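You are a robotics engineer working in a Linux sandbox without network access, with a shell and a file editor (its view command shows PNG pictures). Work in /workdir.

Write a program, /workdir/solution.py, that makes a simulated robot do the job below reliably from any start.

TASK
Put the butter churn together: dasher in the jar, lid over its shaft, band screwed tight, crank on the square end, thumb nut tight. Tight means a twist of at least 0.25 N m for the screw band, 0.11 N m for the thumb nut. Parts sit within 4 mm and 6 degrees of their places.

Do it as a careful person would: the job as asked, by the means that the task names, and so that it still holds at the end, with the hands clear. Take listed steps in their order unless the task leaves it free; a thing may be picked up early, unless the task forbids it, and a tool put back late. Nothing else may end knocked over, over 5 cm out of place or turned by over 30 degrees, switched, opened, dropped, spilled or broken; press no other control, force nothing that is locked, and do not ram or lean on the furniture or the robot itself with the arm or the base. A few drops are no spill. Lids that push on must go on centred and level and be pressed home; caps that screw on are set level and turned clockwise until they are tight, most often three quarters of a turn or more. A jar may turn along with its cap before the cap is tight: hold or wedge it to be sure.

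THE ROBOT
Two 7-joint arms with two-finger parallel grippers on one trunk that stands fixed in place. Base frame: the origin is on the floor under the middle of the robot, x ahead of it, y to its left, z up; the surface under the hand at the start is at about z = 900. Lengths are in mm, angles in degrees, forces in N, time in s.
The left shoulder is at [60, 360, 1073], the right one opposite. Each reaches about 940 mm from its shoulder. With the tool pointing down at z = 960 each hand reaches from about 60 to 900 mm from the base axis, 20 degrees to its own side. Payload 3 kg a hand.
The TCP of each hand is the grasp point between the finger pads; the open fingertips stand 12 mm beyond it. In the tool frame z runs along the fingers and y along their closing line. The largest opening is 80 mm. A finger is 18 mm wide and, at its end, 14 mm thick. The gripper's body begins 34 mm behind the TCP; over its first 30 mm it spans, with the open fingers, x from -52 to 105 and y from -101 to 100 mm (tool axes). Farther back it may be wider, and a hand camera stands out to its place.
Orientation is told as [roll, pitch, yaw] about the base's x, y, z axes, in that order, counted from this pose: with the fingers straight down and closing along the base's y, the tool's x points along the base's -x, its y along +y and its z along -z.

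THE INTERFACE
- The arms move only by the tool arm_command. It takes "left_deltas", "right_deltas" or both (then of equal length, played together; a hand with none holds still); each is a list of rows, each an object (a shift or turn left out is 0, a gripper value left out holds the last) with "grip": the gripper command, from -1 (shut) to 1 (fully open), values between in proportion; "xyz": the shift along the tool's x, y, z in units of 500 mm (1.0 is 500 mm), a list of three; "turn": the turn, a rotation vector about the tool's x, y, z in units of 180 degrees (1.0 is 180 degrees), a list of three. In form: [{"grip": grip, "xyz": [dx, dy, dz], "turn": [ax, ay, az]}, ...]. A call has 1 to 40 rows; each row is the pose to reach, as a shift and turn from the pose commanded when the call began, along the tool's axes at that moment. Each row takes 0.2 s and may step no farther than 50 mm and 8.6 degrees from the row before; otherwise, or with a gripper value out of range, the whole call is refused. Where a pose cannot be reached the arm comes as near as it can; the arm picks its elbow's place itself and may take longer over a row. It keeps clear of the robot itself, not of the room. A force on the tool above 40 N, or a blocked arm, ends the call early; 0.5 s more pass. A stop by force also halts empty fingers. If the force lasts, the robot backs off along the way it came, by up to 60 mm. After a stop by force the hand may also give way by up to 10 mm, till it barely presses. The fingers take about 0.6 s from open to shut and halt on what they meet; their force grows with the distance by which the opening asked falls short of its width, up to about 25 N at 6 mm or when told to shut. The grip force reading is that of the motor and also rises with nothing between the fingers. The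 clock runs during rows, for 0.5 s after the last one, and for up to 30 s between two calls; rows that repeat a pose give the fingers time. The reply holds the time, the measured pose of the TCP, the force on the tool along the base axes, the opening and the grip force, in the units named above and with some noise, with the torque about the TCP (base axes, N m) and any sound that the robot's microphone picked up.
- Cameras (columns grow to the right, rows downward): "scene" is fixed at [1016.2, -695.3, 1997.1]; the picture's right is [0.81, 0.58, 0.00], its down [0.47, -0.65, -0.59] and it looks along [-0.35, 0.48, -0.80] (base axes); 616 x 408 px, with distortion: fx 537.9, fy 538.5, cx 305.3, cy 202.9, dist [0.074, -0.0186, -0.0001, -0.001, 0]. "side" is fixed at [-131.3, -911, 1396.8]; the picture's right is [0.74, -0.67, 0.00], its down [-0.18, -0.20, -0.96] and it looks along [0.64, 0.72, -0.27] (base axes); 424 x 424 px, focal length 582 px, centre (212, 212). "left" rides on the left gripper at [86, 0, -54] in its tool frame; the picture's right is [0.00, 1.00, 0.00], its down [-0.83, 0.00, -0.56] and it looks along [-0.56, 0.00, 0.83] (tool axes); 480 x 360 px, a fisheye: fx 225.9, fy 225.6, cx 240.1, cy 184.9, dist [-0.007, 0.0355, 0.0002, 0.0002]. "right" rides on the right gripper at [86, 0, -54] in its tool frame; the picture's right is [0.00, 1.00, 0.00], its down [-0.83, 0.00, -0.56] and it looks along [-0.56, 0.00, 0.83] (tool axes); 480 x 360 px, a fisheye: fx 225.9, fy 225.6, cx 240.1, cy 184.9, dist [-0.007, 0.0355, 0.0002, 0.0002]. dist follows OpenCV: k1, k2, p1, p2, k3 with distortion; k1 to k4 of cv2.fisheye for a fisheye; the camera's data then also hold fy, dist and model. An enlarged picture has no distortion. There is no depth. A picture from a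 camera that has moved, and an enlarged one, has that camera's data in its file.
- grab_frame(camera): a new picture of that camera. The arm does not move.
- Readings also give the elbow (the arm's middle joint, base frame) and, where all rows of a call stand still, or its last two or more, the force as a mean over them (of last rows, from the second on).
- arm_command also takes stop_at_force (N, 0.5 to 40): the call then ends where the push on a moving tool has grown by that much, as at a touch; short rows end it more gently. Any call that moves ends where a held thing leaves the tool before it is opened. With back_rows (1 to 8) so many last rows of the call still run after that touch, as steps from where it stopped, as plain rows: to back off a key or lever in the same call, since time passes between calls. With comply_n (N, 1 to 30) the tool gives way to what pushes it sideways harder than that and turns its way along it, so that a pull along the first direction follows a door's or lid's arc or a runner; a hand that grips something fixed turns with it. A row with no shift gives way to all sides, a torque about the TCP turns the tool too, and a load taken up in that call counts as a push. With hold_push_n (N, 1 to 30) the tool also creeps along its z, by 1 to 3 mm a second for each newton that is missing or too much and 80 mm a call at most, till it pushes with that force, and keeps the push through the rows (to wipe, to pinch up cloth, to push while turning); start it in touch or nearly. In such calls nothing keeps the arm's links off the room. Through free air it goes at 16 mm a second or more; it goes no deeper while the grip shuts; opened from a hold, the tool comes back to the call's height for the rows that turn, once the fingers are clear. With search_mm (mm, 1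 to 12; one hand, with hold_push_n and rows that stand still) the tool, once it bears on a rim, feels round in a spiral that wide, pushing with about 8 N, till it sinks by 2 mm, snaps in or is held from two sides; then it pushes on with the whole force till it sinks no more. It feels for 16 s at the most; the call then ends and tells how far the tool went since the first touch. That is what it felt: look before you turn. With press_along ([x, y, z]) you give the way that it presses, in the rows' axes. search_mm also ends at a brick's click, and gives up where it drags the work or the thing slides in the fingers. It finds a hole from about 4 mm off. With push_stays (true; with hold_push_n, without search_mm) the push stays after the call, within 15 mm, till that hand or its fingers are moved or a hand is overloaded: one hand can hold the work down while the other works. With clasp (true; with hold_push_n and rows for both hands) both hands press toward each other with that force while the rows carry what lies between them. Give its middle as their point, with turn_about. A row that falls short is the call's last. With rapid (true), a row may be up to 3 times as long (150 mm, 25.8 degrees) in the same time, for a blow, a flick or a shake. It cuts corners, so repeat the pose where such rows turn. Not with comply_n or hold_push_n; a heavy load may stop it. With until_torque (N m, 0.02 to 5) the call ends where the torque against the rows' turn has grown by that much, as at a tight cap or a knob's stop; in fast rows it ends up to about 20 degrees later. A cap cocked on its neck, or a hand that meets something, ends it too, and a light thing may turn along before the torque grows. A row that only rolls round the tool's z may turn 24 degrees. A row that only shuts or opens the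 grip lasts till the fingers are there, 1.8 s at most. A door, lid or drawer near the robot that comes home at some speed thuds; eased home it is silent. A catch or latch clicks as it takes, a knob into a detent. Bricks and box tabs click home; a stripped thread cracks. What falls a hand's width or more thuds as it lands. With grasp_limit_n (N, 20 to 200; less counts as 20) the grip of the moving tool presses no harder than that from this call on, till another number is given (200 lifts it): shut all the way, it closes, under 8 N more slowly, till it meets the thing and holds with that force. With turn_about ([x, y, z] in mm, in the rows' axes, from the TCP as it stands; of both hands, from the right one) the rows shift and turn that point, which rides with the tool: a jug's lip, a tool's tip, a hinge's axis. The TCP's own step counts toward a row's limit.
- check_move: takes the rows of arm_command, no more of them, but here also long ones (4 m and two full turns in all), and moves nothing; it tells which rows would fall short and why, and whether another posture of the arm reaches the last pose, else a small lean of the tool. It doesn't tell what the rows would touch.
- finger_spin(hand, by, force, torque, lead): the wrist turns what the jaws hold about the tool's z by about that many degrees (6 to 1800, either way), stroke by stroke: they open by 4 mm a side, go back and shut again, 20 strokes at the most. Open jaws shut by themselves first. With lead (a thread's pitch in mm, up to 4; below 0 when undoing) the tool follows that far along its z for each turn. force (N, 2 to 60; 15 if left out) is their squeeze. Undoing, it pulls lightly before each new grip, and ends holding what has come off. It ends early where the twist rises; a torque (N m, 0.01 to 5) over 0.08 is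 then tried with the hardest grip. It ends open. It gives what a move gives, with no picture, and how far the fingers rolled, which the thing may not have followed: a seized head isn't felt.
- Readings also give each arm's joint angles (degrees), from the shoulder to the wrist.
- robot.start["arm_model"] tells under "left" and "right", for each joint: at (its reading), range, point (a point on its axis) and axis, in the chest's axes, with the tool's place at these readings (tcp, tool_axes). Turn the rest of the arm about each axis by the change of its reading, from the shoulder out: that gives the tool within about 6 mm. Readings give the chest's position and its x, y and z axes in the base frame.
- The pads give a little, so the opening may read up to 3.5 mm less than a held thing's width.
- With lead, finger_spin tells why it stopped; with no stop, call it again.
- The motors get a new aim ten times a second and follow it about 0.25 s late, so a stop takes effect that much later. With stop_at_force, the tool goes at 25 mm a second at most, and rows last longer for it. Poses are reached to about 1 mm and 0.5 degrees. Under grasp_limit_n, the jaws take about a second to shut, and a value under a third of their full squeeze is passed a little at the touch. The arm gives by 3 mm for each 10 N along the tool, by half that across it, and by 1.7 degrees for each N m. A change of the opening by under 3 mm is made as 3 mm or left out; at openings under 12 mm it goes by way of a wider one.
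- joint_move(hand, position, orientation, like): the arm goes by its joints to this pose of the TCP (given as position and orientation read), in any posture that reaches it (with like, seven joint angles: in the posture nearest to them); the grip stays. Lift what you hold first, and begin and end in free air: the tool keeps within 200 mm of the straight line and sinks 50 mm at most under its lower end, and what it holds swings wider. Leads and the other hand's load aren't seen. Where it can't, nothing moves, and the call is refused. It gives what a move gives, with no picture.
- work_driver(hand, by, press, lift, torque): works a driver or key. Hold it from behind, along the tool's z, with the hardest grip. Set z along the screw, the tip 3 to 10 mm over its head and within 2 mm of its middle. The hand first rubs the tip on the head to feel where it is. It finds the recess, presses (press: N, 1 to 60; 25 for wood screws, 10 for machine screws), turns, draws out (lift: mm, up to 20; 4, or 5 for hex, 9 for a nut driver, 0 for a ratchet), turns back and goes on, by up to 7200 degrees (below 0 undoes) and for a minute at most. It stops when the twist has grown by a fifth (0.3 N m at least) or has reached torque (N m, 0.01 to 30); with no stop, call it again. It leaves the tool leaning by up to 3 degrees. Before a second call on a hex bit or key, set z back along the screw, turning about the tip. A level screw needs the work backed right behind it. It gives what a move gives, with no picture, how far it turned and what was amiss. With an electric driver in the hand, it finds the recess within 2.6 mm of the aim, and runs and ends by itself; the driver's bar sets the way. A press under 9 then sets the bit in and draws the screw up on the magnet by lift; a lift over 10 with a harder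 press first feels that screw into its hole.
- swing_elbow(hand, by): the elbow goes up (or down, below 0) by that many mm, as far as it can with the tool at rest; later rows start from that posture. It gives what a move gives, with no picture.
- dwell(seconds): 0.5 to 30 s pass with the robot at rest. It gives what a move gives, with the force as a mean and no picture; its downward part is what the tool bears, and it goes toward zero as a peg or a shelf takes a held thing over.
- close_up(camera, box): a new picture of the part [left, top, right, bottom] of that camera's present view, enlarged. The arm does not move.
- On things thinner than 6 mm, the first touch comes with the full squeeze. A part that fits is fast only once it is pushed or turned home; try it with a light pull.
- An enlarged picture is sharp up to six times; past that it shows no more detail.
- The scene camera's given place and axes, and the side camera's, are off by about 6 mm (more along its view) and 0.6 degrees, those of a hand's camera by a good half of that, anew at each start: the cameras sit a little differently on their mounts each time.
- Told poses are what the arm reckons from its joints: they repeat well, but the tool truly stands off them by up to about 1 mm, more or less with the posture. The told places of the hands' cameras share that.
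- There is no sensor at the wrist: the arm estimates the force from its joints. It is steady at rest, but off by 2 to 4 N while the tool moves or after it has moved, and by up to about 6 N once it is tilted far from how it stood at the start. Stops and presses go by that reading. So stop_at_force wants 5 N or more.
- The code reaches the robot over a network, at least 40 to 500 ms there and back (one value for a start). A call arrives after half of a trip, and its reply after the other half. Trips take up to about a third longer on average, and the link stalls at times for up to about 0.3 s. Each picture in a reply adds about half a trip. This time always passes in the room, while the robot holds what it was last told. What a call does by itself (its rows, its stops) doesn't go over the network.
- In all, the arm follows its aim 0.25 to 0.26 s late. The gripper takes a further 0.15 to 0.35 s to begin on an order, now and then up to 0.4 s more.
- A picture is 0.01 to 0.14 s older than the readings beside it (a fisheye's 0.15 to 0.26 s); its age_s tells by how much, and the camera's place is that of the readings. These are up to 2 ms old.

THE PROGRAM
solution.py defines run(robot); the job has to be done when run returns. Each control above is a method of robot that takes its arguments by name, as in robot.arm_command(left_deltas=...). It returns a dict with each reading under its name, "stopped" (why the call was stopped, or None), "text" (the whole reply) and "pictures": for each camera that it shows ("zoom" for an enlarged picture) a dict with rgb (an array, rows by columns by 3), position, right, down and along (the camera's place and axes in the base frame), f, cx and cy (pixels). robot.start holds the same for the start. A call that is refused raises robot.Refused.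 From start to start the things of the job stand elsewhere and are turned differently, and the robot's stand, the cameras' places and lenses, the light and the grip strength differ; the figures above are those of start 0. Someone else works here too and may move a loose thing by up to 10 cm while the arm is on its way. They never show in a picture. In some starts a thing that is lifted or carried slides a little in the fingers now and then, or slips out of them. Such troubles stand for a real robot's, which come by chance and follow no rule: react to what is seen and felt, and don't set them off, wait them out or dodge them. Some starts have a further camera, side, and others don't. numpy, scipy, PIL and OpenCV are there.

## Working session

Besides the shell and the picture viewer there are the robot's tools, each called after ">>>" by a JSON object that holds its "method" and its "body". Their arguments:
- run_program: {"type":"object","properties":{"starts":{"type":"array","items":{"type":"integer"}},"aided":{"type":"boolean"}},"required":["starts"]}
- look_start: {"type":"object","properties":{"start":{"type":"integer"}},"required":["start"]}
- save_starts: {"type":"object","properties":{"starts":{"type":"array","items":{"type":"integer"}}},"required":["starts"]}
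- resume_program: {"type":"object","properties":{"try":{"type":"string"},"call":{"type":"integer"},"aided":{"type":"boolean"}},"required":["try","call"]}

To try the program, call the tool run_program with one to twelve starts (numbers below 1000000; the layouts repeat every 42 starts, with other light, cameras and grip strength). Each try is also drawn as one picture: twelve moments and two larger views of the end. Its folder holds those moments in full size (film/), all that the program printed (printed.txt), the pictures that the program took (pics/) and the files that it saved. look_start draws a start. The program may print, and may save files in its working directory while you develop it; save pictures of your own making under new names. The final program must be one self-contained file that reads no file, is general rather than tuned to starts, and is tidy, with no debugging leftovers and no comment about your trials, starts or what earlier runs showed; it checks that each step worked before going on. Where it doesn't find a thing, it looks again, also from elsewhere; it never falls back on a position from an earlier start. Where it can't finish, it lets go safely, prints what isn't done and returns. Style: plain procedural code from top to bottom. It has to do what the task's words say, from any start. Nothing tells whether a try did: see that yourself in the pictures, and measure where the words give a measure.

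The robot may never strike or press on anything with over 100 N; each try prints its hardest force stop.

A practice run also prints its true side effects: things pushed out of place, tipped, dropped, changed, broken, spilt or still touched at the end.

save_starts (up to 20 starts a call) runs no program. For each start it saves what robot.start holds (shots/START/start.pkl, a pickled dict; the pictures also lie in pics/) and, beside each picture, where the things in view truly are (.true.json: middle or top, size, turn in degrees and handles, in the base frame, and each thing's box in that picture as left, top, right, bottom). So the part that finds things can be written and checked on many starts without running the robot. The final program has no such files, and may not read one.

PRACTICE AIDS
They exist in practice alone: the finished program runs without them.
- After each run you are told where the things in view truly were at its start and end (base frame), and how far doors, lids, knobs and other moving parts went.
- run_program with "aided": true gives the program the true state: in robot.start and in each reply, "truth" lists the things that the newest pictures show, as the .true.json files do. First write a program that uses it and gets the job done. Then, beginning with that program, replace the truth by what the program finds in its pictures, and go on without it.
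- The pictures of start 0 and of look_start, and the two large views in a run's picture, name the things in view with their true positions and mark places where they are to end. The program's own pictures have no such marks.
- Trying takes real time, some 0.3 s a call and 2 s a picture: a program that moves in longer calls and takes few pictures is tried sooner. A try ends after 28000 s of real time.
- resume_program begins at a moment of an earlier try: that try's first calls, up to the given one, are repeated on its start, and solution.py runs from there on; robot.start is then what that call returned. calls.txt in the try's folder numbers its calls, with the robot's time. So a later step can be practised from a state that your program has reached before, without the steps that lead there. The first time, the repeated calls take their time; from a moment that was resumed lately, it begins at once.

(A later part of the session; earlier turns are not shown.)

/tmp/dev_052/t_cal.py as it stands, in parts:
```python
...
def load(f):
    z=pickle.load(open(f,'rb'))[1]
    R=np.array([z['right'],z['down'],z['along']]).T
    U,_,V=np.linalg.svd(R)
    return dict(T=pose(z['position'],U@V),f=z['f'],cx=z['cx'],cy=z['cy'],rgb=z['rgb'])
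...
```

View /workdir/v/a.png

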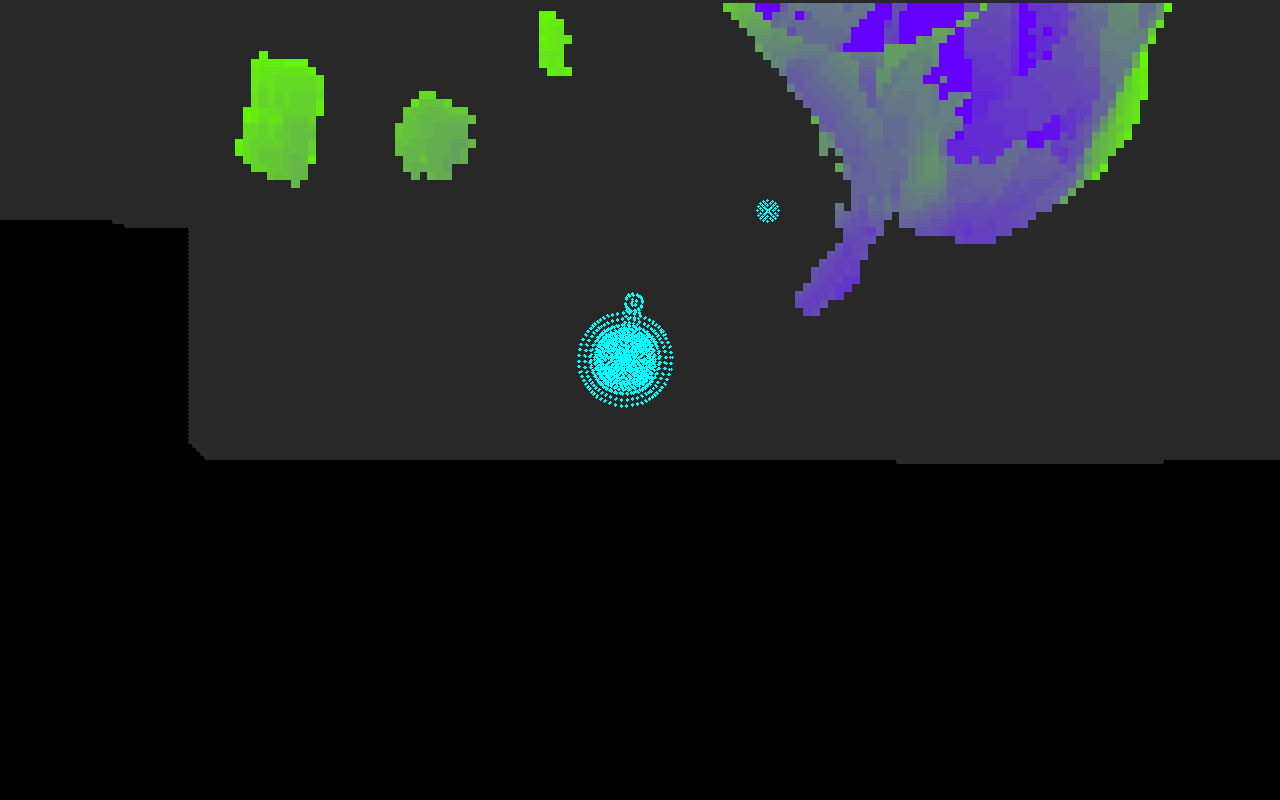

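View /workdir/runs/053_start86/film.png

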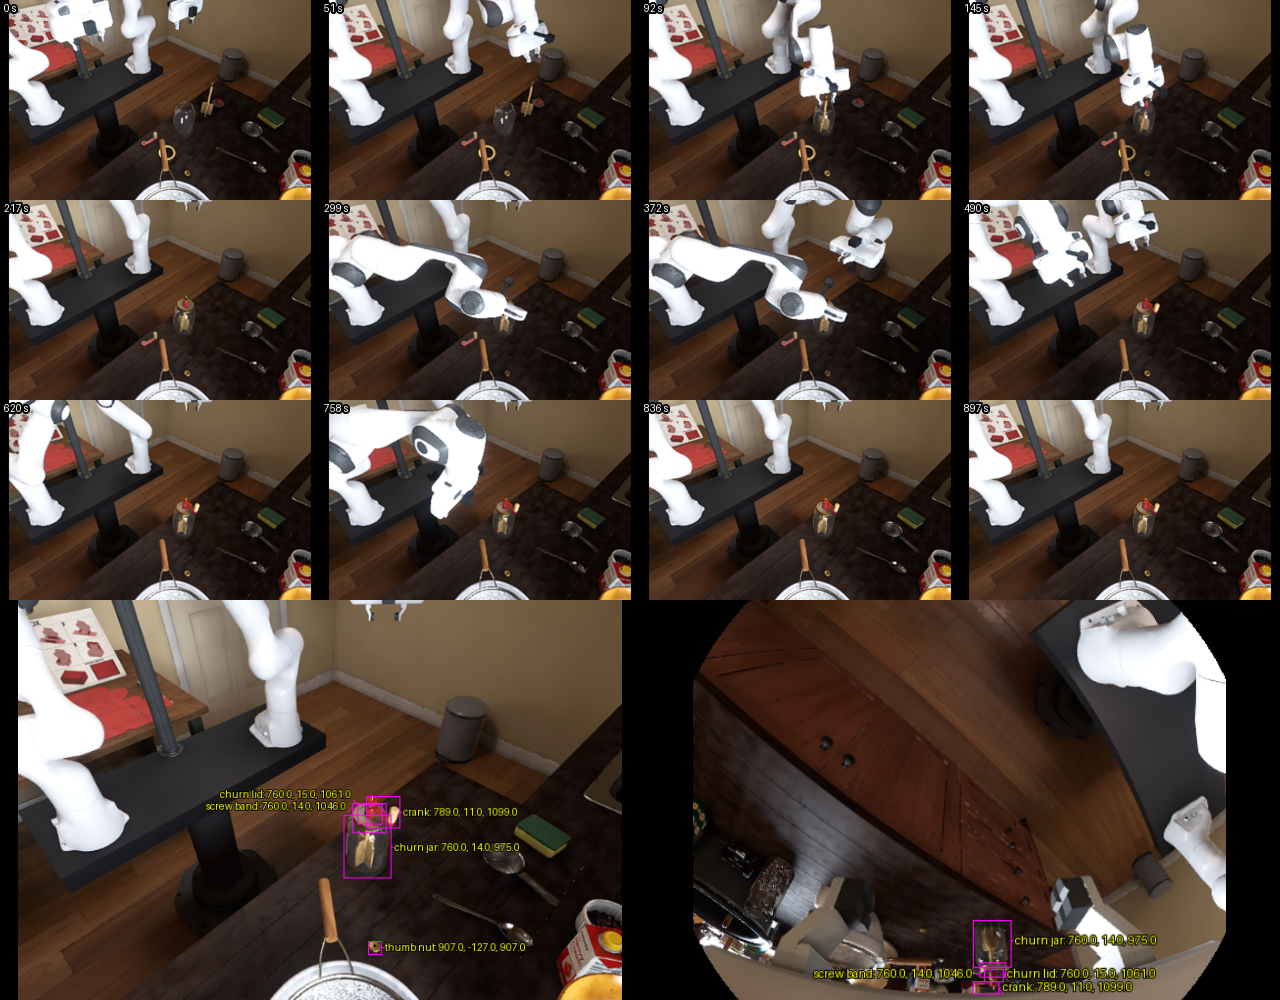

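>>> {"method": "save_starts", "body": {"starts": [126,127,128,129,130,131,132,133,134,135,136,137,138,139,140,141,142,143,144,145]}}

```text
shots/126: start.pkl, pics/000_scene.true.json, pics/000_right.true.json, pics/000_left.true.json, pics/000_side.true.json
shots/127: start.pkl, pics/000_scene.true.json, pics/000_right.true.json, pics/000_left.true.json, pics/000_side.true.json
shots/128: start.pkl, pics/000_scene.true.json, pics/000_right.true.json, pics/000_left.true.json, pics/000_side.true.json
shots/129: start.pkl, pics/000_scene.true.json, pics/000_right.true.json, pics/000_left.true.json, pics/000_side.true.json
shots/130: start.pkl, pics/000_scene.true.json, pics/000_right.true.json, pics/000_left.true.json, pics/000_side.true.json
shots/131: start.pkl, pics/000_scene.true.json, pics/000_right.true.json, pics/000_left.true.json, pics/000_side.true.json
shots/132: start.pkl, pics/000_scene.true.json, pics/000_right.true.json, pics/000_left.true.json, pics/000_side.true.json
shots/133: start.pkl, pics/000_scene.true.json, pics/000_right.true.json, pics/000_left.true.json, pics/000_side.true.json
shots/134: start.pkl, pics/000_scene.true.json, pics/000_right.true.json, pics/000_left.true.json, pics/000_side.true.json
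shots/135: start.pkl, pics/000_scene.true.json, pics/000_right.true.json, pics/000_left.true.json, pics/000_side.true.json
shots/136: start.pkl, pics/000_scene.true.json, pics/000_right.true.json, pics/000_left.true.json, pics/000_side.true.json
shots/137: start.pkl, pics/000_scene.true.json, pics/000_right.true.json, pics/000_left.true.json, pics/000_side.true.json
shots/138: start.pkl, pics/000_scene.true.json, pics/000_right.true.json, pics/000_left.true.json, pics/000_side.true.json
shots/139: start.pkl, pics/000_scene.true.json, pics/000_right.true.json, pics/000_left.true.json, pics/000_side.true.json
shots/140: start.pkl, pics/000_scene.true.json, pics/000_right.true.json, pics/000_left.true.json, pics/000_side.true.json
shots/141: start.pkl, pics/000_scene.true.json, pics/000_right.true.json, pics/000_left.true.json, pics/000_side.true.json
shots/142: start.pkl, pics/000_scene.true.json, pics/000_right.true.json, pics/000_left.true.json, pics/000_side.true.json
shots/143: start.pkl, pics/000_scene.true.json, pics/000_right.true.json, pics/000_left.true.json, pics/000_side.true.json
shots/144: start.pkl, pics/000_scene.true.json, pics/000_right.true.json, pics/000_left.true.json, pics/000_side.true.json
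shots/145: start.pkl, pics/000_scene.true.json, pics/000_right.true.json, pics/000_left.true.json, pics/000_side.true.json
```

```bash
cd /workdir; ls shots/126 shots/126/pics; python3 -c "
import json,glob
for f in sorted(glob.glob('shots/126/pics/*.true.json')+glob.glob('shots/126/*.true.json')):
    d=json.load(open(f)); print(f, str(d)[:300]); d=d if isinstance(d,list) else d.get('things',d)
    print([(t['name'],t.get('centre')) for t in d])
"
```

```text
shots/126:
pics
start.pkl

shots/126/pics:
000_left.json
000_left.png
000_left.true.json
000_right.json
000_right.png
000_right.true.json
000_scene.json
000_scene.png
000_scene.true.json
000_side.json
000_side.png
000_side.true.json
shots/126/pics/000_left.true.json {'time_s': 0.0, 'things': [{'name': 'churn jar', 'centre': [662.0, -11.0, 975.0], 'size': [94.0, 94.0, 150.0], 'yaw': -11.0, 'tilt': 0, 'foot_top_z': [900.0, 1050.0], 'box': [92, 152, 171, 252]}, {'name': 'wooden dasher', 'centre': [790.0, -9.0, 999.0], 'size': [51.0, 51.0, 198.0], 'yaw': 105.0, 'ti
[('churn jar', [662.0, -11.0, 975.0]), ('wooden dasher', [790.0, -9.0, 999.0]), ('churn lid', [673.0, 147.0, 916.0]), ('crank', [711.0, -212.0, 921.0]), ('screw band', [714.0, -316.0, 908.0]), ('thumb nut', [770.0, -102.0, 907.0])]
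shots/126/pics/000_right.true.json {'time_s': 0.0, 'things': [{'name': 'churn jar', 'centre': [662.0, -11.0, 975.0], 'size': [94.0, 94.0, 150.0], 'yaw': -11.0, 'tilt': 0, 'foot_top_z': [900.0, 1050.0], 'box': [344, 128, 411, 200]}, {'name': 'wooden dasher', 'centre': [790.0, -9.0, 999.0], 'size': [51.0, 51.0, 198.0], 'yaw': 105.0, 't
[('churn jar', [662.0, -11.0, 975.0]), ('wooden dasher', [790.0, -9.0, 999.0]), ('churn lid', [673.0, 147.0, 916.0]), ('crank', [711.0, -212.0, 921.0]), ('screw band', [714.0, -316.0, 908.0]), ('thumb nut', [770.0, -102.0, 907.0])]
shots/126/pics/000_scene.true.json {'time_s': 0.0, 'things': [{'name': 'churn jar', 'centre': [662.0, -11.0, 975.0], 'size': [94.0, 94.0, 150.0], 'yaw': -11.0, 'tilt': 0, 'foot_top_z': [900.0, 1050.0], 'box': [328, 191, 377, 266]}, {'name': 'wooden dasher', 'centre': [790.0, -9.0, 999.0], 'size': [51.0, 51.0, 198.0], 'yaw': 105.0, 't
[('churn jar', [662.0, -11.0, 975.0]), ('wooden dasher', [790.0, -9.0, 999.0]), ('churn lid', [673.0, 147.0, 916.0]), ('crank', [711.0, -212.0, 921.0]), ('screw band', [714.0, -316.0, 908.0]), ('thumb nut', [770.0, -102.0, 907.0])]
shots/126/pics/000_side.true.json {'time_s': 0.0, 'things': [{'name': 'churn jar', 'centre': [662.0, -11.0, 975.0], 'size': [94.0, 94.0, 150.0], 'yaw': -11.0, 'tilt': 0, 'foot_top_z': [900.0, 1050.0], 'box': [179, 214, 228, 299]}, {'name': 'wooden dasher', 'centre': [790.0, -9.0, 999.0], 'size': [51.0, 51.0, 198.0], 'yaw': 105.0, 't
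[('churn jar', [662.0, -11.0, 975.0]), ('wooden dasher', [790.0, -9.0, 999.0]), ('churn lid', [673.0, 147.0, 916.0]), ('crank', [711.0, -212.0, 921.0]), ('screw band', [714.0, -316.0, 908.0]), ('thumb nut', [770.0, -102.0, 907.0])]
```

```bash
cd /workdir; cat > dev/lay.py <<'E'
import json,glob,os,re,pickle
def truth(s):
    T={}
    for f in glob.glob('/workdir/shots/%d/pics/*.true.json'%s):
        for t in json.load(open(f))['things']: T[t['name']]=t
    return T
if __name__=='__main__':
    rows={}
    for d in glob.glob('/workdir/shots/*'):
        s=int(d.split('/')[-1]); T=truth(s)
        rows[s]=' '.join('%s %s'%(n.split()[-1],[int(x) for x in T[n]['centre'][:2]]) for n in ('churn jar','wooden dasher','thumb nut','mesh strainer') if n in T)
    for f in glob.glob('/workdir/runs/0[45]*/log.txt'):
        s=int(f.split('start')[1].split('/')[0]); l=open(f).readline()
        if s not in rows and 'survey' in l: rows[s]='(seen) '+' '.join(re.findall(r'(?:jar|dasher|nut) \S+',l))
    for s in sorted(rows,key=lambda s:(s%42,s)): print(s%42,s,rows[s])
E
python3 dev/lay.py
```

```text
0 0 jar [662, -11] dasher [790, -9] nut [770, -102] strainer [920, -341]
0 42 (seen) dasher 790,-9 nut 771,-103 jar 663,-10
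0 84 (seen) dasher 790,-10 nut 770,-103 jar 663,-10
0 126 jar [662, -11] dasher [790, -9] nut [770, -102]
1 1 jar [688, -37] dasher [779, 82] nut [706, -318]
1 43 (seen) dasher 779,82 nut 706,-318 jar 688,-37
1 85 (seen) dasher 779,81 nut 707,-318 jar 688,-37
1 127 jar [688, -37] dasher [779, 82] nut [706, -318]
2 2 jar [755, 25] dasher [769, 181] nut [907, -127]
2 44 (seen) dasher 769,181 nut 907,-127 jar 754,26
2 86 (seen) dasher 768,181 nut 909,-128 jar 755,26
2 128 jar [755, 25] dasher [769, 181] nut [907, -127] strainer [970, -291]
3 3 jar [508, 197] dasher [586, 72] nut [667, -13] strainer [770, -341]
3 45 (seen) dasher 586,72 nut 667,-14 jar 509,196
3 87 (seen) dasher 586,72 nut 667,-14 jar 509,197
3 129 jar [508, 197] dasher [586, 72] nut [667, -13] strainer [770, -341]
4 4 jar [733, -99] dasher [651, 134] nut [658, -260]
4 46 (seen) dasher 651,135 nut 659,-259 jar 734,-98
4 88 (seen) dasher 651,134 nut 659,-260 jar 733,-99
4 130 jar [733, -99] dasher [651, 134] nut [658, -260] strainer [870, -391]
5 5 jar [762, -71] dasher [686, 194] nut [709, -351] strainer [920, -391]
5 47 (seen) dasher 686,193 nut 710,-351 jar 763,-71
5 89 (seen) dasher 686,193 nut 710,-351 jar 763,-71
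5 131 jar [762, -71] dasher [686, 194] nut [709, -351]
6 6 jar [669, -41] dasher [644, 192] nut [578, -115] strainer [820, -341]
6 48 (seen) dasher 645,193 nut 578,-114 jar 669,-39
6 90 (seen) dasher 644,193 nut 579,-115 jar 670,-40
6 132 jar [669, -41] dasher [644, 192] nut [578, -115] strainer [820, -341]
7 7 jar [611, 155] dasher [587, 48] nut [682, 45] strainer [770, -241]
7 49 (seen) dasher 587,48 nut 682,45 jar 612,155
7 133 jar [611, 155] dasher [587, 48] nut [682, 45] strainer [770, -241]
8 8 jar [649, 1] dasher [721, 129] nut [746, -63] strainer [870, -341]
8 50 (seen) dasher 719,129 nut 745,-64 jar 649,2
8 134 jar [649, 1] dasher [721, 129] nut [746, -63] strainer [870, -341]
9 9 jar [555, 68] dasher [644, 200] nut [578, -47] strainer [770, -241]
9 51 (seen) dasher 644,199 nut 579,-46 jar 556,68
9 135 jar [555, 68] dasher [644, 200] nut [578, -47] strainer [770, -241]
10 10 jar [590, 56] dasher [693, 120] nut [678, -32] strainer [820, -291]
10 52 (seen) dasher 693,120 nut 679,-33 jar 591,56
10 136 jar [590, 56] dasher [693, 120] nut [678, -32] strainer [820, -291]
11 11 jar [661, -7] dasher [647, 239] nut [649, 103] strainer [820, -291]
11 53 (seen) dasher 646,238 nut 649,102 jar 662,-7
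11 137 jar [661, -7] dasher [647, 239] nut [649, 103] strainer [820, -291]
12 12 jar [761, 63] dasher [827, 176] nut [725, -168]
12 54 (seen) dasher 827,176 nut 726,-168 jar 762,63
12 138 jar [761, 63] dasher [827, 176] nut [725, -168]
13 13 jar [672, 7] dasher [731, 138] nut [597, -304] strainer [820, -341]
13 55 (seen) dasher 732,138 nut 598,-305 jar 673,7
13 139 jar [672, 7] dasher [731, 138] nut [597, -304] strainer [820, -341]
14 14 jar [592, 46] dasher [672, 161] nut [534, -95] strainer [770, -291]
14 56 (seen) dasher 673,160 nut 535,-95 jar 593,47
14 140 jar [592, 46] dasher [672, 161] nut [534, -95] strainer [770, -291]
15 15 jar [636, -123] dasher [757, 49] nut [796, -247]
15 57 (seen) dasher 757,49 nut 797,-247 jar 637,-123
15 141 jar [636, -123] dasher [757, 49] nut [796, -247] strainer [870, -441]
16 16 jar [719, -54] dasher [580, -92] nut [737, -266]
16 58 (seen) dasher 581,-92 nut 737,-267 jar 719,-55
16 142 jar [719, -54] dasher [580, -92] nut [737, -266]
17 17 jar [586, 279] dasher [701, 246] nut [749, 43] strainer [820, -241]
17 59 (seen) dasher 701,246 nut 750,43 jar 586,280
17 143 jar [586, 279] dasher [701, 246] nut [749, 43]
18 18 jar [752, 45] dasher [809, 200] nut [810, -335]
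18 60 (seen) dasher 808,199 nut 810,-335 jar 752,45
18 144 jar [752, 45] dasher [809, 200] nut [810, -335]
19 19 jar [573, 4] dasher [595, 117] nut [732, 13] strainer [820, -341]
19 61 (seen) dasher 595,117 nut 732,12 jar 573,4
19 103 (seen) dasher 596,118 nut 732,13 jar 574,5
19 145 jar [573, 4] dasher [595, 117] nut [732, 13] strainer [820, -341]
20 20 jar [537, 13] dasher [661, 24] nut [527, -127] strainer [770, -291]
20 62 (seen) dasher 661,23 nut 527,-127 jar 538,13
21 21 jar [609, 13] dasher [739, -18] nut [688, 119] strainer [820, -291]
21 63 (seen) dasher 739,-18 nut 688,118 jar 610,13
22 22 jar [645, -34] dasher [679, 81] nut [531, -91] strainer [820, -391]
22 64 (seen) dasher 680,81 nut 533,-92 jar 646,-34
23 23 jar [709, -19] dasher [645, 132] nut [765, -266]
23 65 (seen) dasher 645,131 nut 765,-266 jar 709,-19
24 24 jar [583, 160] dasher [677, 325] nut [621, 58] strainer [820, -241]
24 66 (seen) dasher 677,325 nut 621,58 jar 584,160
25 25 jar [710, 81] dasher [793, 309] nut [820, -130]
25 67 (seen) dasher 793,308 nut 820,-129 jar 710,82
26 26 jar [620, 140] dasher [677, 0] nut [574, -61] strainer [820, -291]
26 68 (seen) dasher 677,1 nut 574,-61 jar 622,141
27 27 jar [711, 1] dasher [688, 238] nut [603, -200]
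27 69 (seen) dasher 689,238 nut 603,-199 jar 712,2
28 28 jar [663, -98] dasher [574, 4] nut [537, -138] strainer [820, -391]
28 70 (seen) dasher 573,4 nut 538,-138 jar 663,-97
29 29 jar [695, 54] dasher [687, 306] nut [745, -161] strainer [870, -241]
29 71 (seen) dasher 687,305 nut 745,-161 jar 694,55
```

```bash
cd /workdir/runs; for r in 049_start44 053_start86 $(ls -d 0*_start2); do echo $r; grep -h PLAN $r/log.txt 2>/dev/null| cut -c1-170; done; echo; grep PLAN 04[6-9]*/log.txt 05*/log.txt | grep -v turn | awk '{for(i=1;i<=NF;i++) if($i ~ /^\[/){c=$(i-1);break}; if(c>50) print}' | sed 's/\/log.txt//; s/  */ /g' | cut -c1-170
```

```text
049_start44
28 c30 v18 PLAN dasher left  3 [ 768.  182. 1069. -200.  -30.] [ 753.   27. 1075. -204.  -30.] [30. 27.]
90 c60 v30 PLAN lid left  2 [ 772.  282.  931. -190.  -15.] [ 754.   25. 1075. -192.  -15.] [30. 28.]
138 c85 v40 PLAN band right relay 55 [ 795. -121.  917.  210.  -30.] [727. 200. 917. 197. -30.] [21. 14.]
223 c135 v61 PLAN band right relay 88 [ 841. -144.  917.  -40.   30.] [727. 199. 918.  67.  30.] [ 8. 15.]
272 c152 v64 PLAN band left  13 [728. 202. 917.  90. -50.] [ 754.   27. 1059.   86.  -50.] [17. 27.]
317 c182 v76 PLAN turn band left -50 110.00 40 -100 82 190
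502 c293 v94 PLAN crank right  7 [ 695. -158.  917. -111.  -50.] [ 748.   25. 1096.  -95.  -50.] [30. 19.]
551 c320 v104 PLAN nut right  162 [ 905. -126.  917.  180.  -42.] [ 747.   27. 1116.  183.  -42.] [ 4. 50.]
593 c347 v114 PLAN turn nut left 26 30.00 130 -90 75 38
053_start86
32 c30 v18 PLAN dasher left  13 [ 767.  182. 1069. -200.  -30.] [ 754.   27. 1075. -209.  -30.] [30. 28.]
102 c60 v30 PLAN lid left  2 [ 772.  282.  931. -190.  -15.] [ 753.   26. 1076. -183.  -15.] [30. 27.]
155 c85 v40 PLAN band right  47 [ 795. -122.  917.  200.  -42.] [ 752.   25. 1060.  197.  -42.] [15. 32.]
217 c115 v52 PLAN turn band right -50 -80.00 40 90 82 190
407 c225 v70 PLAN crank right  23 [ 695. -158.  917.   69.   30.] [ 759.   14. 1096.  -15.   30.] [26. 12.]
008_start2
017_start2
032_start2
044_start2
35 c30 v18 PLAN dasher left  3 [ 767.  181. 1069. -200.  -30.] [ 754.   26. 1075. -204.  -30.] [30. 28.]
113 c60 v30 PLAN lid left  2 [ 771.  281.  931. -190.  -15.] [ 753.   24. 1074. -187.  -15.] [30. 28.]
167 c86 v40 PLAN band right  57 [ 794. -121.  917.  200.  -42.] [ 752.   24. 1058.  208.  -42.] [13. 30.]
224 c116 v52 PLAN turn band right -50 -80.00 40 90 82 190
426 c226 v70 PLAN crank right  5 [ 695. -158.  917.   79.   30.] [ 755.   17. 1096.   27.   30.] [30. 24.]
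480 c252 v80 PLAN nut right  260 [ 904. -127.  917.  190.  -50.] [ 754.   18. 1116.  184.  -50.] [ 2. 32.]
528 c279 v90 PLAN turn nut left 26 30.00 130 -90 75 38

046_start16:438 c217 v75 PLAN nut right 64 [ 736. -265. 917. -30. 30.] [ 720. -58. 1116. -40. 30.] [14. 29.]
046_start19:551 c276 v102 PLAN crank right relay 97 [ 710. -198. 932. 120. -42.] [ 554. -303. 932. 150. -42.] [ 8. 18.]
047_start10:29 c30 v18 PLAN nut right relay 94 [678. -33. 917. 110. 15.] [ 745. -109. 917. 155. -48.] [ 7. 28.]
047_start10:254 c127 v42 PLAN band right relay 103 [ 581. -209. 939. 131. -15.] [ 582. -206. 932. 131. -60.] [30. 41.]
047_start10:311 c152 v48 PLAN band right relay 186 [ 574. -197. 917. 170. -50.] [ 577. -213. 938. 35. 42.] [23. 31.]
047_start10:378 c178 v54 PLAN band left relay 103 [ 588. -209. 937. -145. -0.] [ 582. -89. 927. -145. -58.] [15. 19.]
047_start10:432 c202 v60 PLAN lid left relay 83 [ 650. 252. 917. -130. 30.] [ 579. 314. 933. -130. -60.] [30. 31.]
047_start10:541 c252 v72 PLAN lid left relay 183 [ 587. 322. 931. -140. 30.] [ 580. 316. 933. -140. -60.] [30. 26.]
047_start10:598 c276 v78 PLAN lid left relay 88 [610. 320. 927. 55. -50.] [652. 271. 925. 10. 36.] [30. 27.]
047_start23:36 c30 v18 PLAN nut right relay 62 [ 763. -265. 917. 150. -50.] [ 774. -224. 917. -75. 30.] [17. 4.]
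047_start23:106 c55 v24 PLAN nut right relay 114 [ 776. -228. 916. 105. -0.] [ 772. -230. 917. 150. -48.] [ 8. 21.]
047_start23:161 c80 v30 PLAN nut right relay 261 [ 768. -227. 917. 160. -42.] [673. 221. 917. 25. 32.] [ 8. 10.]
047_start23:533 c241 v76 PLAN band right relay 184 [ 628. -256. 917. -80. 30.] [ 627. -263. 937. -125. -60.] [30. 27.]
047_start23:658 c299 v98 PLAN band right relay 185 [ 701. -234. 917. -30. 30.] [ 629. -286. 937. -120. -60.] [29. 37.]
047_start23:724 c325 v104 PLAN lid right relay 119 [673. -88. 917. 70. 30.] [ 625. -133. 933. 160. -60.] [16. 40.]
048_start29:515 c258 v89 PLAN crank left relay 57 [ 702. -80. 932. -140. -42.] [ 647. 258. 932. -181. -42.] [11. 12.]
049_start44:138 c85 v40 PLAN band right relay 55 [ 795. -121. 917. 210. -30.] [727. 200. 917. 197. -30.] [21. 14.]
049_start44:223 c135 v61 PLAN band right relay 88 [ 841. -144. 917. -40. 30.] [727. 199. 918. 67. 30.] [ 8. 15.]
049_start44:551 c320 v104 PLAN nut right 162 [ 905. -126. 917. 180. -42.] [ 747. 27. 1116. 183. -42.] [ 4. 50.]
049_start60:428 c273 v91 PLAN crank right relay 58 [ 902. -149. 932. 170. -50.] [708. 276. 932. 207. -50.] [13. 12.]
049_start67:313 c198 v66 PLAN crank right relay 120 [878. -13. 932. 170. -42.] [725. -96. 932. 187. -42.] [ 8. 24.]
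049_start70:325 c204 v63 PLAN crank right relay 104 [ 728. -189. 933. 110. -0.] [ 528. -396. 933. 113. -0.] [ 6. 32.]
050_start23:36 c30 v18 PLAN nut right relay 123 [ 763. -265. 917. 160. -50.] [ 772. -224. 917. -65. 30.] [ 4. 11.]
050_start23:114 c57 v24 PLAN nut right relay 100 [ 777. -226. 916. 116. -0.] [ 771. -230. 917. 161. -48.] [15. 21.]
050_start23:170 c82 v30 PLAN nut right relay 311 [ 767. -228. 917. 160. -50.] [ 769. -229. 917. -20. 30.] [ 3. 27.]
050_start23:232 c109 v36 PLAN nut right relay 176 [ 774. -231. 917. 161. -30.] [ 774. -231. 918. 161. -50.] [15. 50.]
050_start23:536 c240 v66 PLAN lid right relay 84 [ 689. -151. 917. 80. 30.] [ 627. -250. 933. 125. -60.] [30. 49.]
050_start23:636 c288 v86 PLAN lid right relay 196 [ 787. -152. 917. 50. 30.] [ 626. -179. 933. 140. -60.] [19. 32.]
050_start23:699 c314 v92 PLAN lid right relay 99 [ 630. -171. 927. 143. -50.] [ 630. -187. 925. 53. 36.] [20. 39.]
050_start45:32 c30 v18 PLAN nut right relay 59 [668. -15. 917. 130. 30.] [745. 2. 917. 220. -48.] [24. 9.]
050_start45:105 c59 v24 PLAN nut right relay 109 [753. -3. 916. 202. -0.] [748. 6. 917. 202. -48.] [10. 21.]
050_start45:161 c85 v30 PLAN nut right relay 227 [739. 1. 917. 180. -50.] [685. 27. 917. 135. 30.] [19. 9.]
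050_start45:497 c260 v99 PLAN band right relay 119 [ 540. -253. 937. 128. -15.] [ 534. -254. 932. 128. -60.] [30. 31.]
050_start45:651 c347 v132 PLAN lid right relay 105 [ 665. -126. 917. 140. -50.] [ 531. -166. 934. 50. 40.] [22. 21.]
050_start45:803 c431 v170 PLAN lid right relay 206 [ 666. -128. 917. 90. -42.] [ 530. -166. 935. 45. 40.] [30. 20.]
050_start60:93 c57 v24 PLAN nut right relay 62 [ 727. -447. 917. 139. 15.] [ 723. -396. 917. 139. -48.] [30. 14.]
050_start60:140 c82 v30 PLAN nut right relay 206 [ 725. -396. 917. 130. -50.] [ 727. -336. 917. 85. 30.] [30. 40.]
050_start60:191 c107 v36 PLAN nut right relay 91 [ 730. -328. 916. -94. -0.] [ 728. -381. 918. -94. -48.] [30. 23.]
050_start60:281 c158 v58 PLAN nut right relay 102 [ 729. -327. 917. 86. -15.] [ 728. -378. 917. 86. 30.] [20. 37.]
050_start60:327 c184 v64 PLAN nut right relay 54 [ 729. -364. 917. 86. -42.] [ 728. -380. 917. 86. 30.] [18. 37.]
050_start60:376 c210 v70 PLAN crank right relay 67 [ 902. -150. 930. 170. -50.] [ 730. -141. 917. 35. 30.] [12. 11.]
050_start60:535 c290 v88 PLAN band right relay 124 [ 728. -278. 936. 131. -30.] [ 726. -278. 936. 131. -60.] [30. 55.]
050_start60:584 c315 v94 PLAN band right relay 182 [ 711. -259. 917. 160. -50.] [ 725. -216. 938. 70. 42.] [30. 43.]
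050_start60:642 c341 v100 PLAN band right relay 131 [ 726. -206. 937. -110. -30.] [ 727. -210. 936. -110. -60.] [30. 18.]
050_start60:694 c368 v106 PLAN lid left relay 84 [704. 209. 917. -60. 30.] [ 721. 316. 933. -150. -60.] [30. 46.]
050_start60:803 c420 v118 PLAN lid left relay 184 [ 731. 321. 930. -110. 30.] [ 723. 318. 933. -155. -60.] [30. 25.]
050_start60:860 c447 v124 PLAN lid left relay 120 [ 742. 330. 928. -164. 15.] [ 723. 319. 928. -164. -58.] [30. 13.]
050_start67:27 c30 v18 PLAN nut right relay 53 [ 819. -130. 917. 40. 30.] [ 722. -249. 917. 130. -48.] [27. 33.]
050_start67:137 c82 v30 PLAN nut right relay 205 [ 727. -300. 917. 100. -50.] [ 729. -240. 917. 100. 30.] [30. 35.]
050_start67:188 c108 v36 PLAN nut right relay 78 [ 727. -229. 917. 98. -50.] [ 729. -167. 917. 98. 30.] [ 9. 14.]
050_start67:239 c134 v42 PLAN crank right relay 84 [878. -13. 930. 170. -42.] [ 701. -338. 926. 80. 36.] [ 9. 19.]
050_start67:405 c216 v60 PLAN band right relay 182 [ 733. -101. 917. 190. -50.] [723. -72. 937. 55. 42.] [30. 28.]
050_start67:550 c294 v88 PLAN band right relay 141 [733. -67. 935. 56. 30.] [726. -64. 918. 191. -48.] [ 4. 36.]
050_start67:633 c345 v110 PLAN band right relay 181 [732. -66. 937. 56. 30.] [726. -64. 918. 191. -48.] [ 4. 36.]
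050_start67:689 c372 v116 PLAN lid left relay 182 [ 829. 168. 917. -160. -15.] [723. 226. 933. -25. 40.] [12. 13.]
050_start67:775 c424 v138 PLAN lid left relay 296 [ 832. 165. 917. -120. -15.] [722. 228. 935. -30. 40.] [ 8. 13.]
051_start47:438 c239 v66 PLAN crank right relay 72 [ 788. -310. 933. 20. 30.] [ 663. -262. 933. 3. 30.] [19. 36.]
051_start50:148 c84 v40 PLAN band right relay 53 [ 733. -183. 917. -20. 30.] [ 631. -137. 917. 34. 30.] [15. 34.]
051_start50:430 c242 v79 PLAN nut right 83 [745. -65. 917. 110. 15.] [ 660. -18. 1115. 105. 15.] [ 7. 21.]
051_start55:534 c268 v91 PLAN crank left relay 140 [699. 303. 917. 107. -15.] [633. 188. 931. 107. -60.] [30. 17.]
051_start55:645 c325 v113 PLAN crank left relay 89 [648. 160. 917. -57. -15.] [636. 184. 934. -57. 40.] [30. 39.]
051_start55:701 c349 v119 PLAN crank left relay 83 [655. 160. 917. -57. -30.] [634. 188. 934. -57. 40.] [15. 13.]
051_start55:810 c407 v141 PLAN crank left relay 94 [665. 161. 917. -49. -15.] [639. 181. 933. -49. 40.] [25. 31.]
051_start55:866 c431 v147 PLAN crank left relay 86 [ 660. 160. 917. -229. 15.] [ 580. -137. 932. -184. -60.] [20. 5.]
051_start61:377 c189 v65 PLAN crank right relay 84 [ 710. -198. 932. 120. -42.] [529. 194. 932. 190. -42.] [10. 53.]
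052_start66:796 c406 v136 PLAN nut left relay 212 [602. 74. 917. 64. 30.] [584. -16. 920. 19. 32.] [22. 37.]
052_start66:852 c430 v142 PLAN nut right relay 80 [587. -15. 917. 199. 15.] [580. -86. 917. 154. -48.] [14. 32.]
052_start89:340 c204 v66 PLAN crank right relay 63 [ 788. -310. 933. 30. 30.] [ 718. -575. 933. 45. 30.] [22. 52.]
053_start103:469 c242 v87 PLAN crank right relay 51 [ 711. -198. 933. -100. 15.] [530. 195. 933. -30. 15.] [16. 14.]
053_start103:559 c292 v109 PLAN crank right relay 82 [ 710. -197. 933. 120. -42.] [529. 194. 932. 189. -42.] [ 9. 53.]
053_start58:399 c224 v76 PLAN nut right 51 [ 736. -265. 917. -30. 30.] [ 723. -55. 1117. -40. 30.] [16. 26.]
053_start63:353 c201 v66 PLAN crank right 51 [ 683. -127. 917. 190. -42.] [ 604. 22. 1096. 198. -42.] [11. 34.]
053_start71:361 c198 v66 PLAN crank right relay 52 [702. -80. 932. 200. -42.] [599. 259. 932. 158. -42.] [14. 14.]
053_start84:505 c255 v94 PLAN nut right 112 [ 770. -104. 917. -90. -15.] [ 653. -19. 1116. -79. -15.] [20. 7.]
053_start85:391 c199 v66 PLAN crank left relay 65 [815. 22. 932. 90. -50.] [666. 281. 932. 116. -50.] [17. 17.]
```

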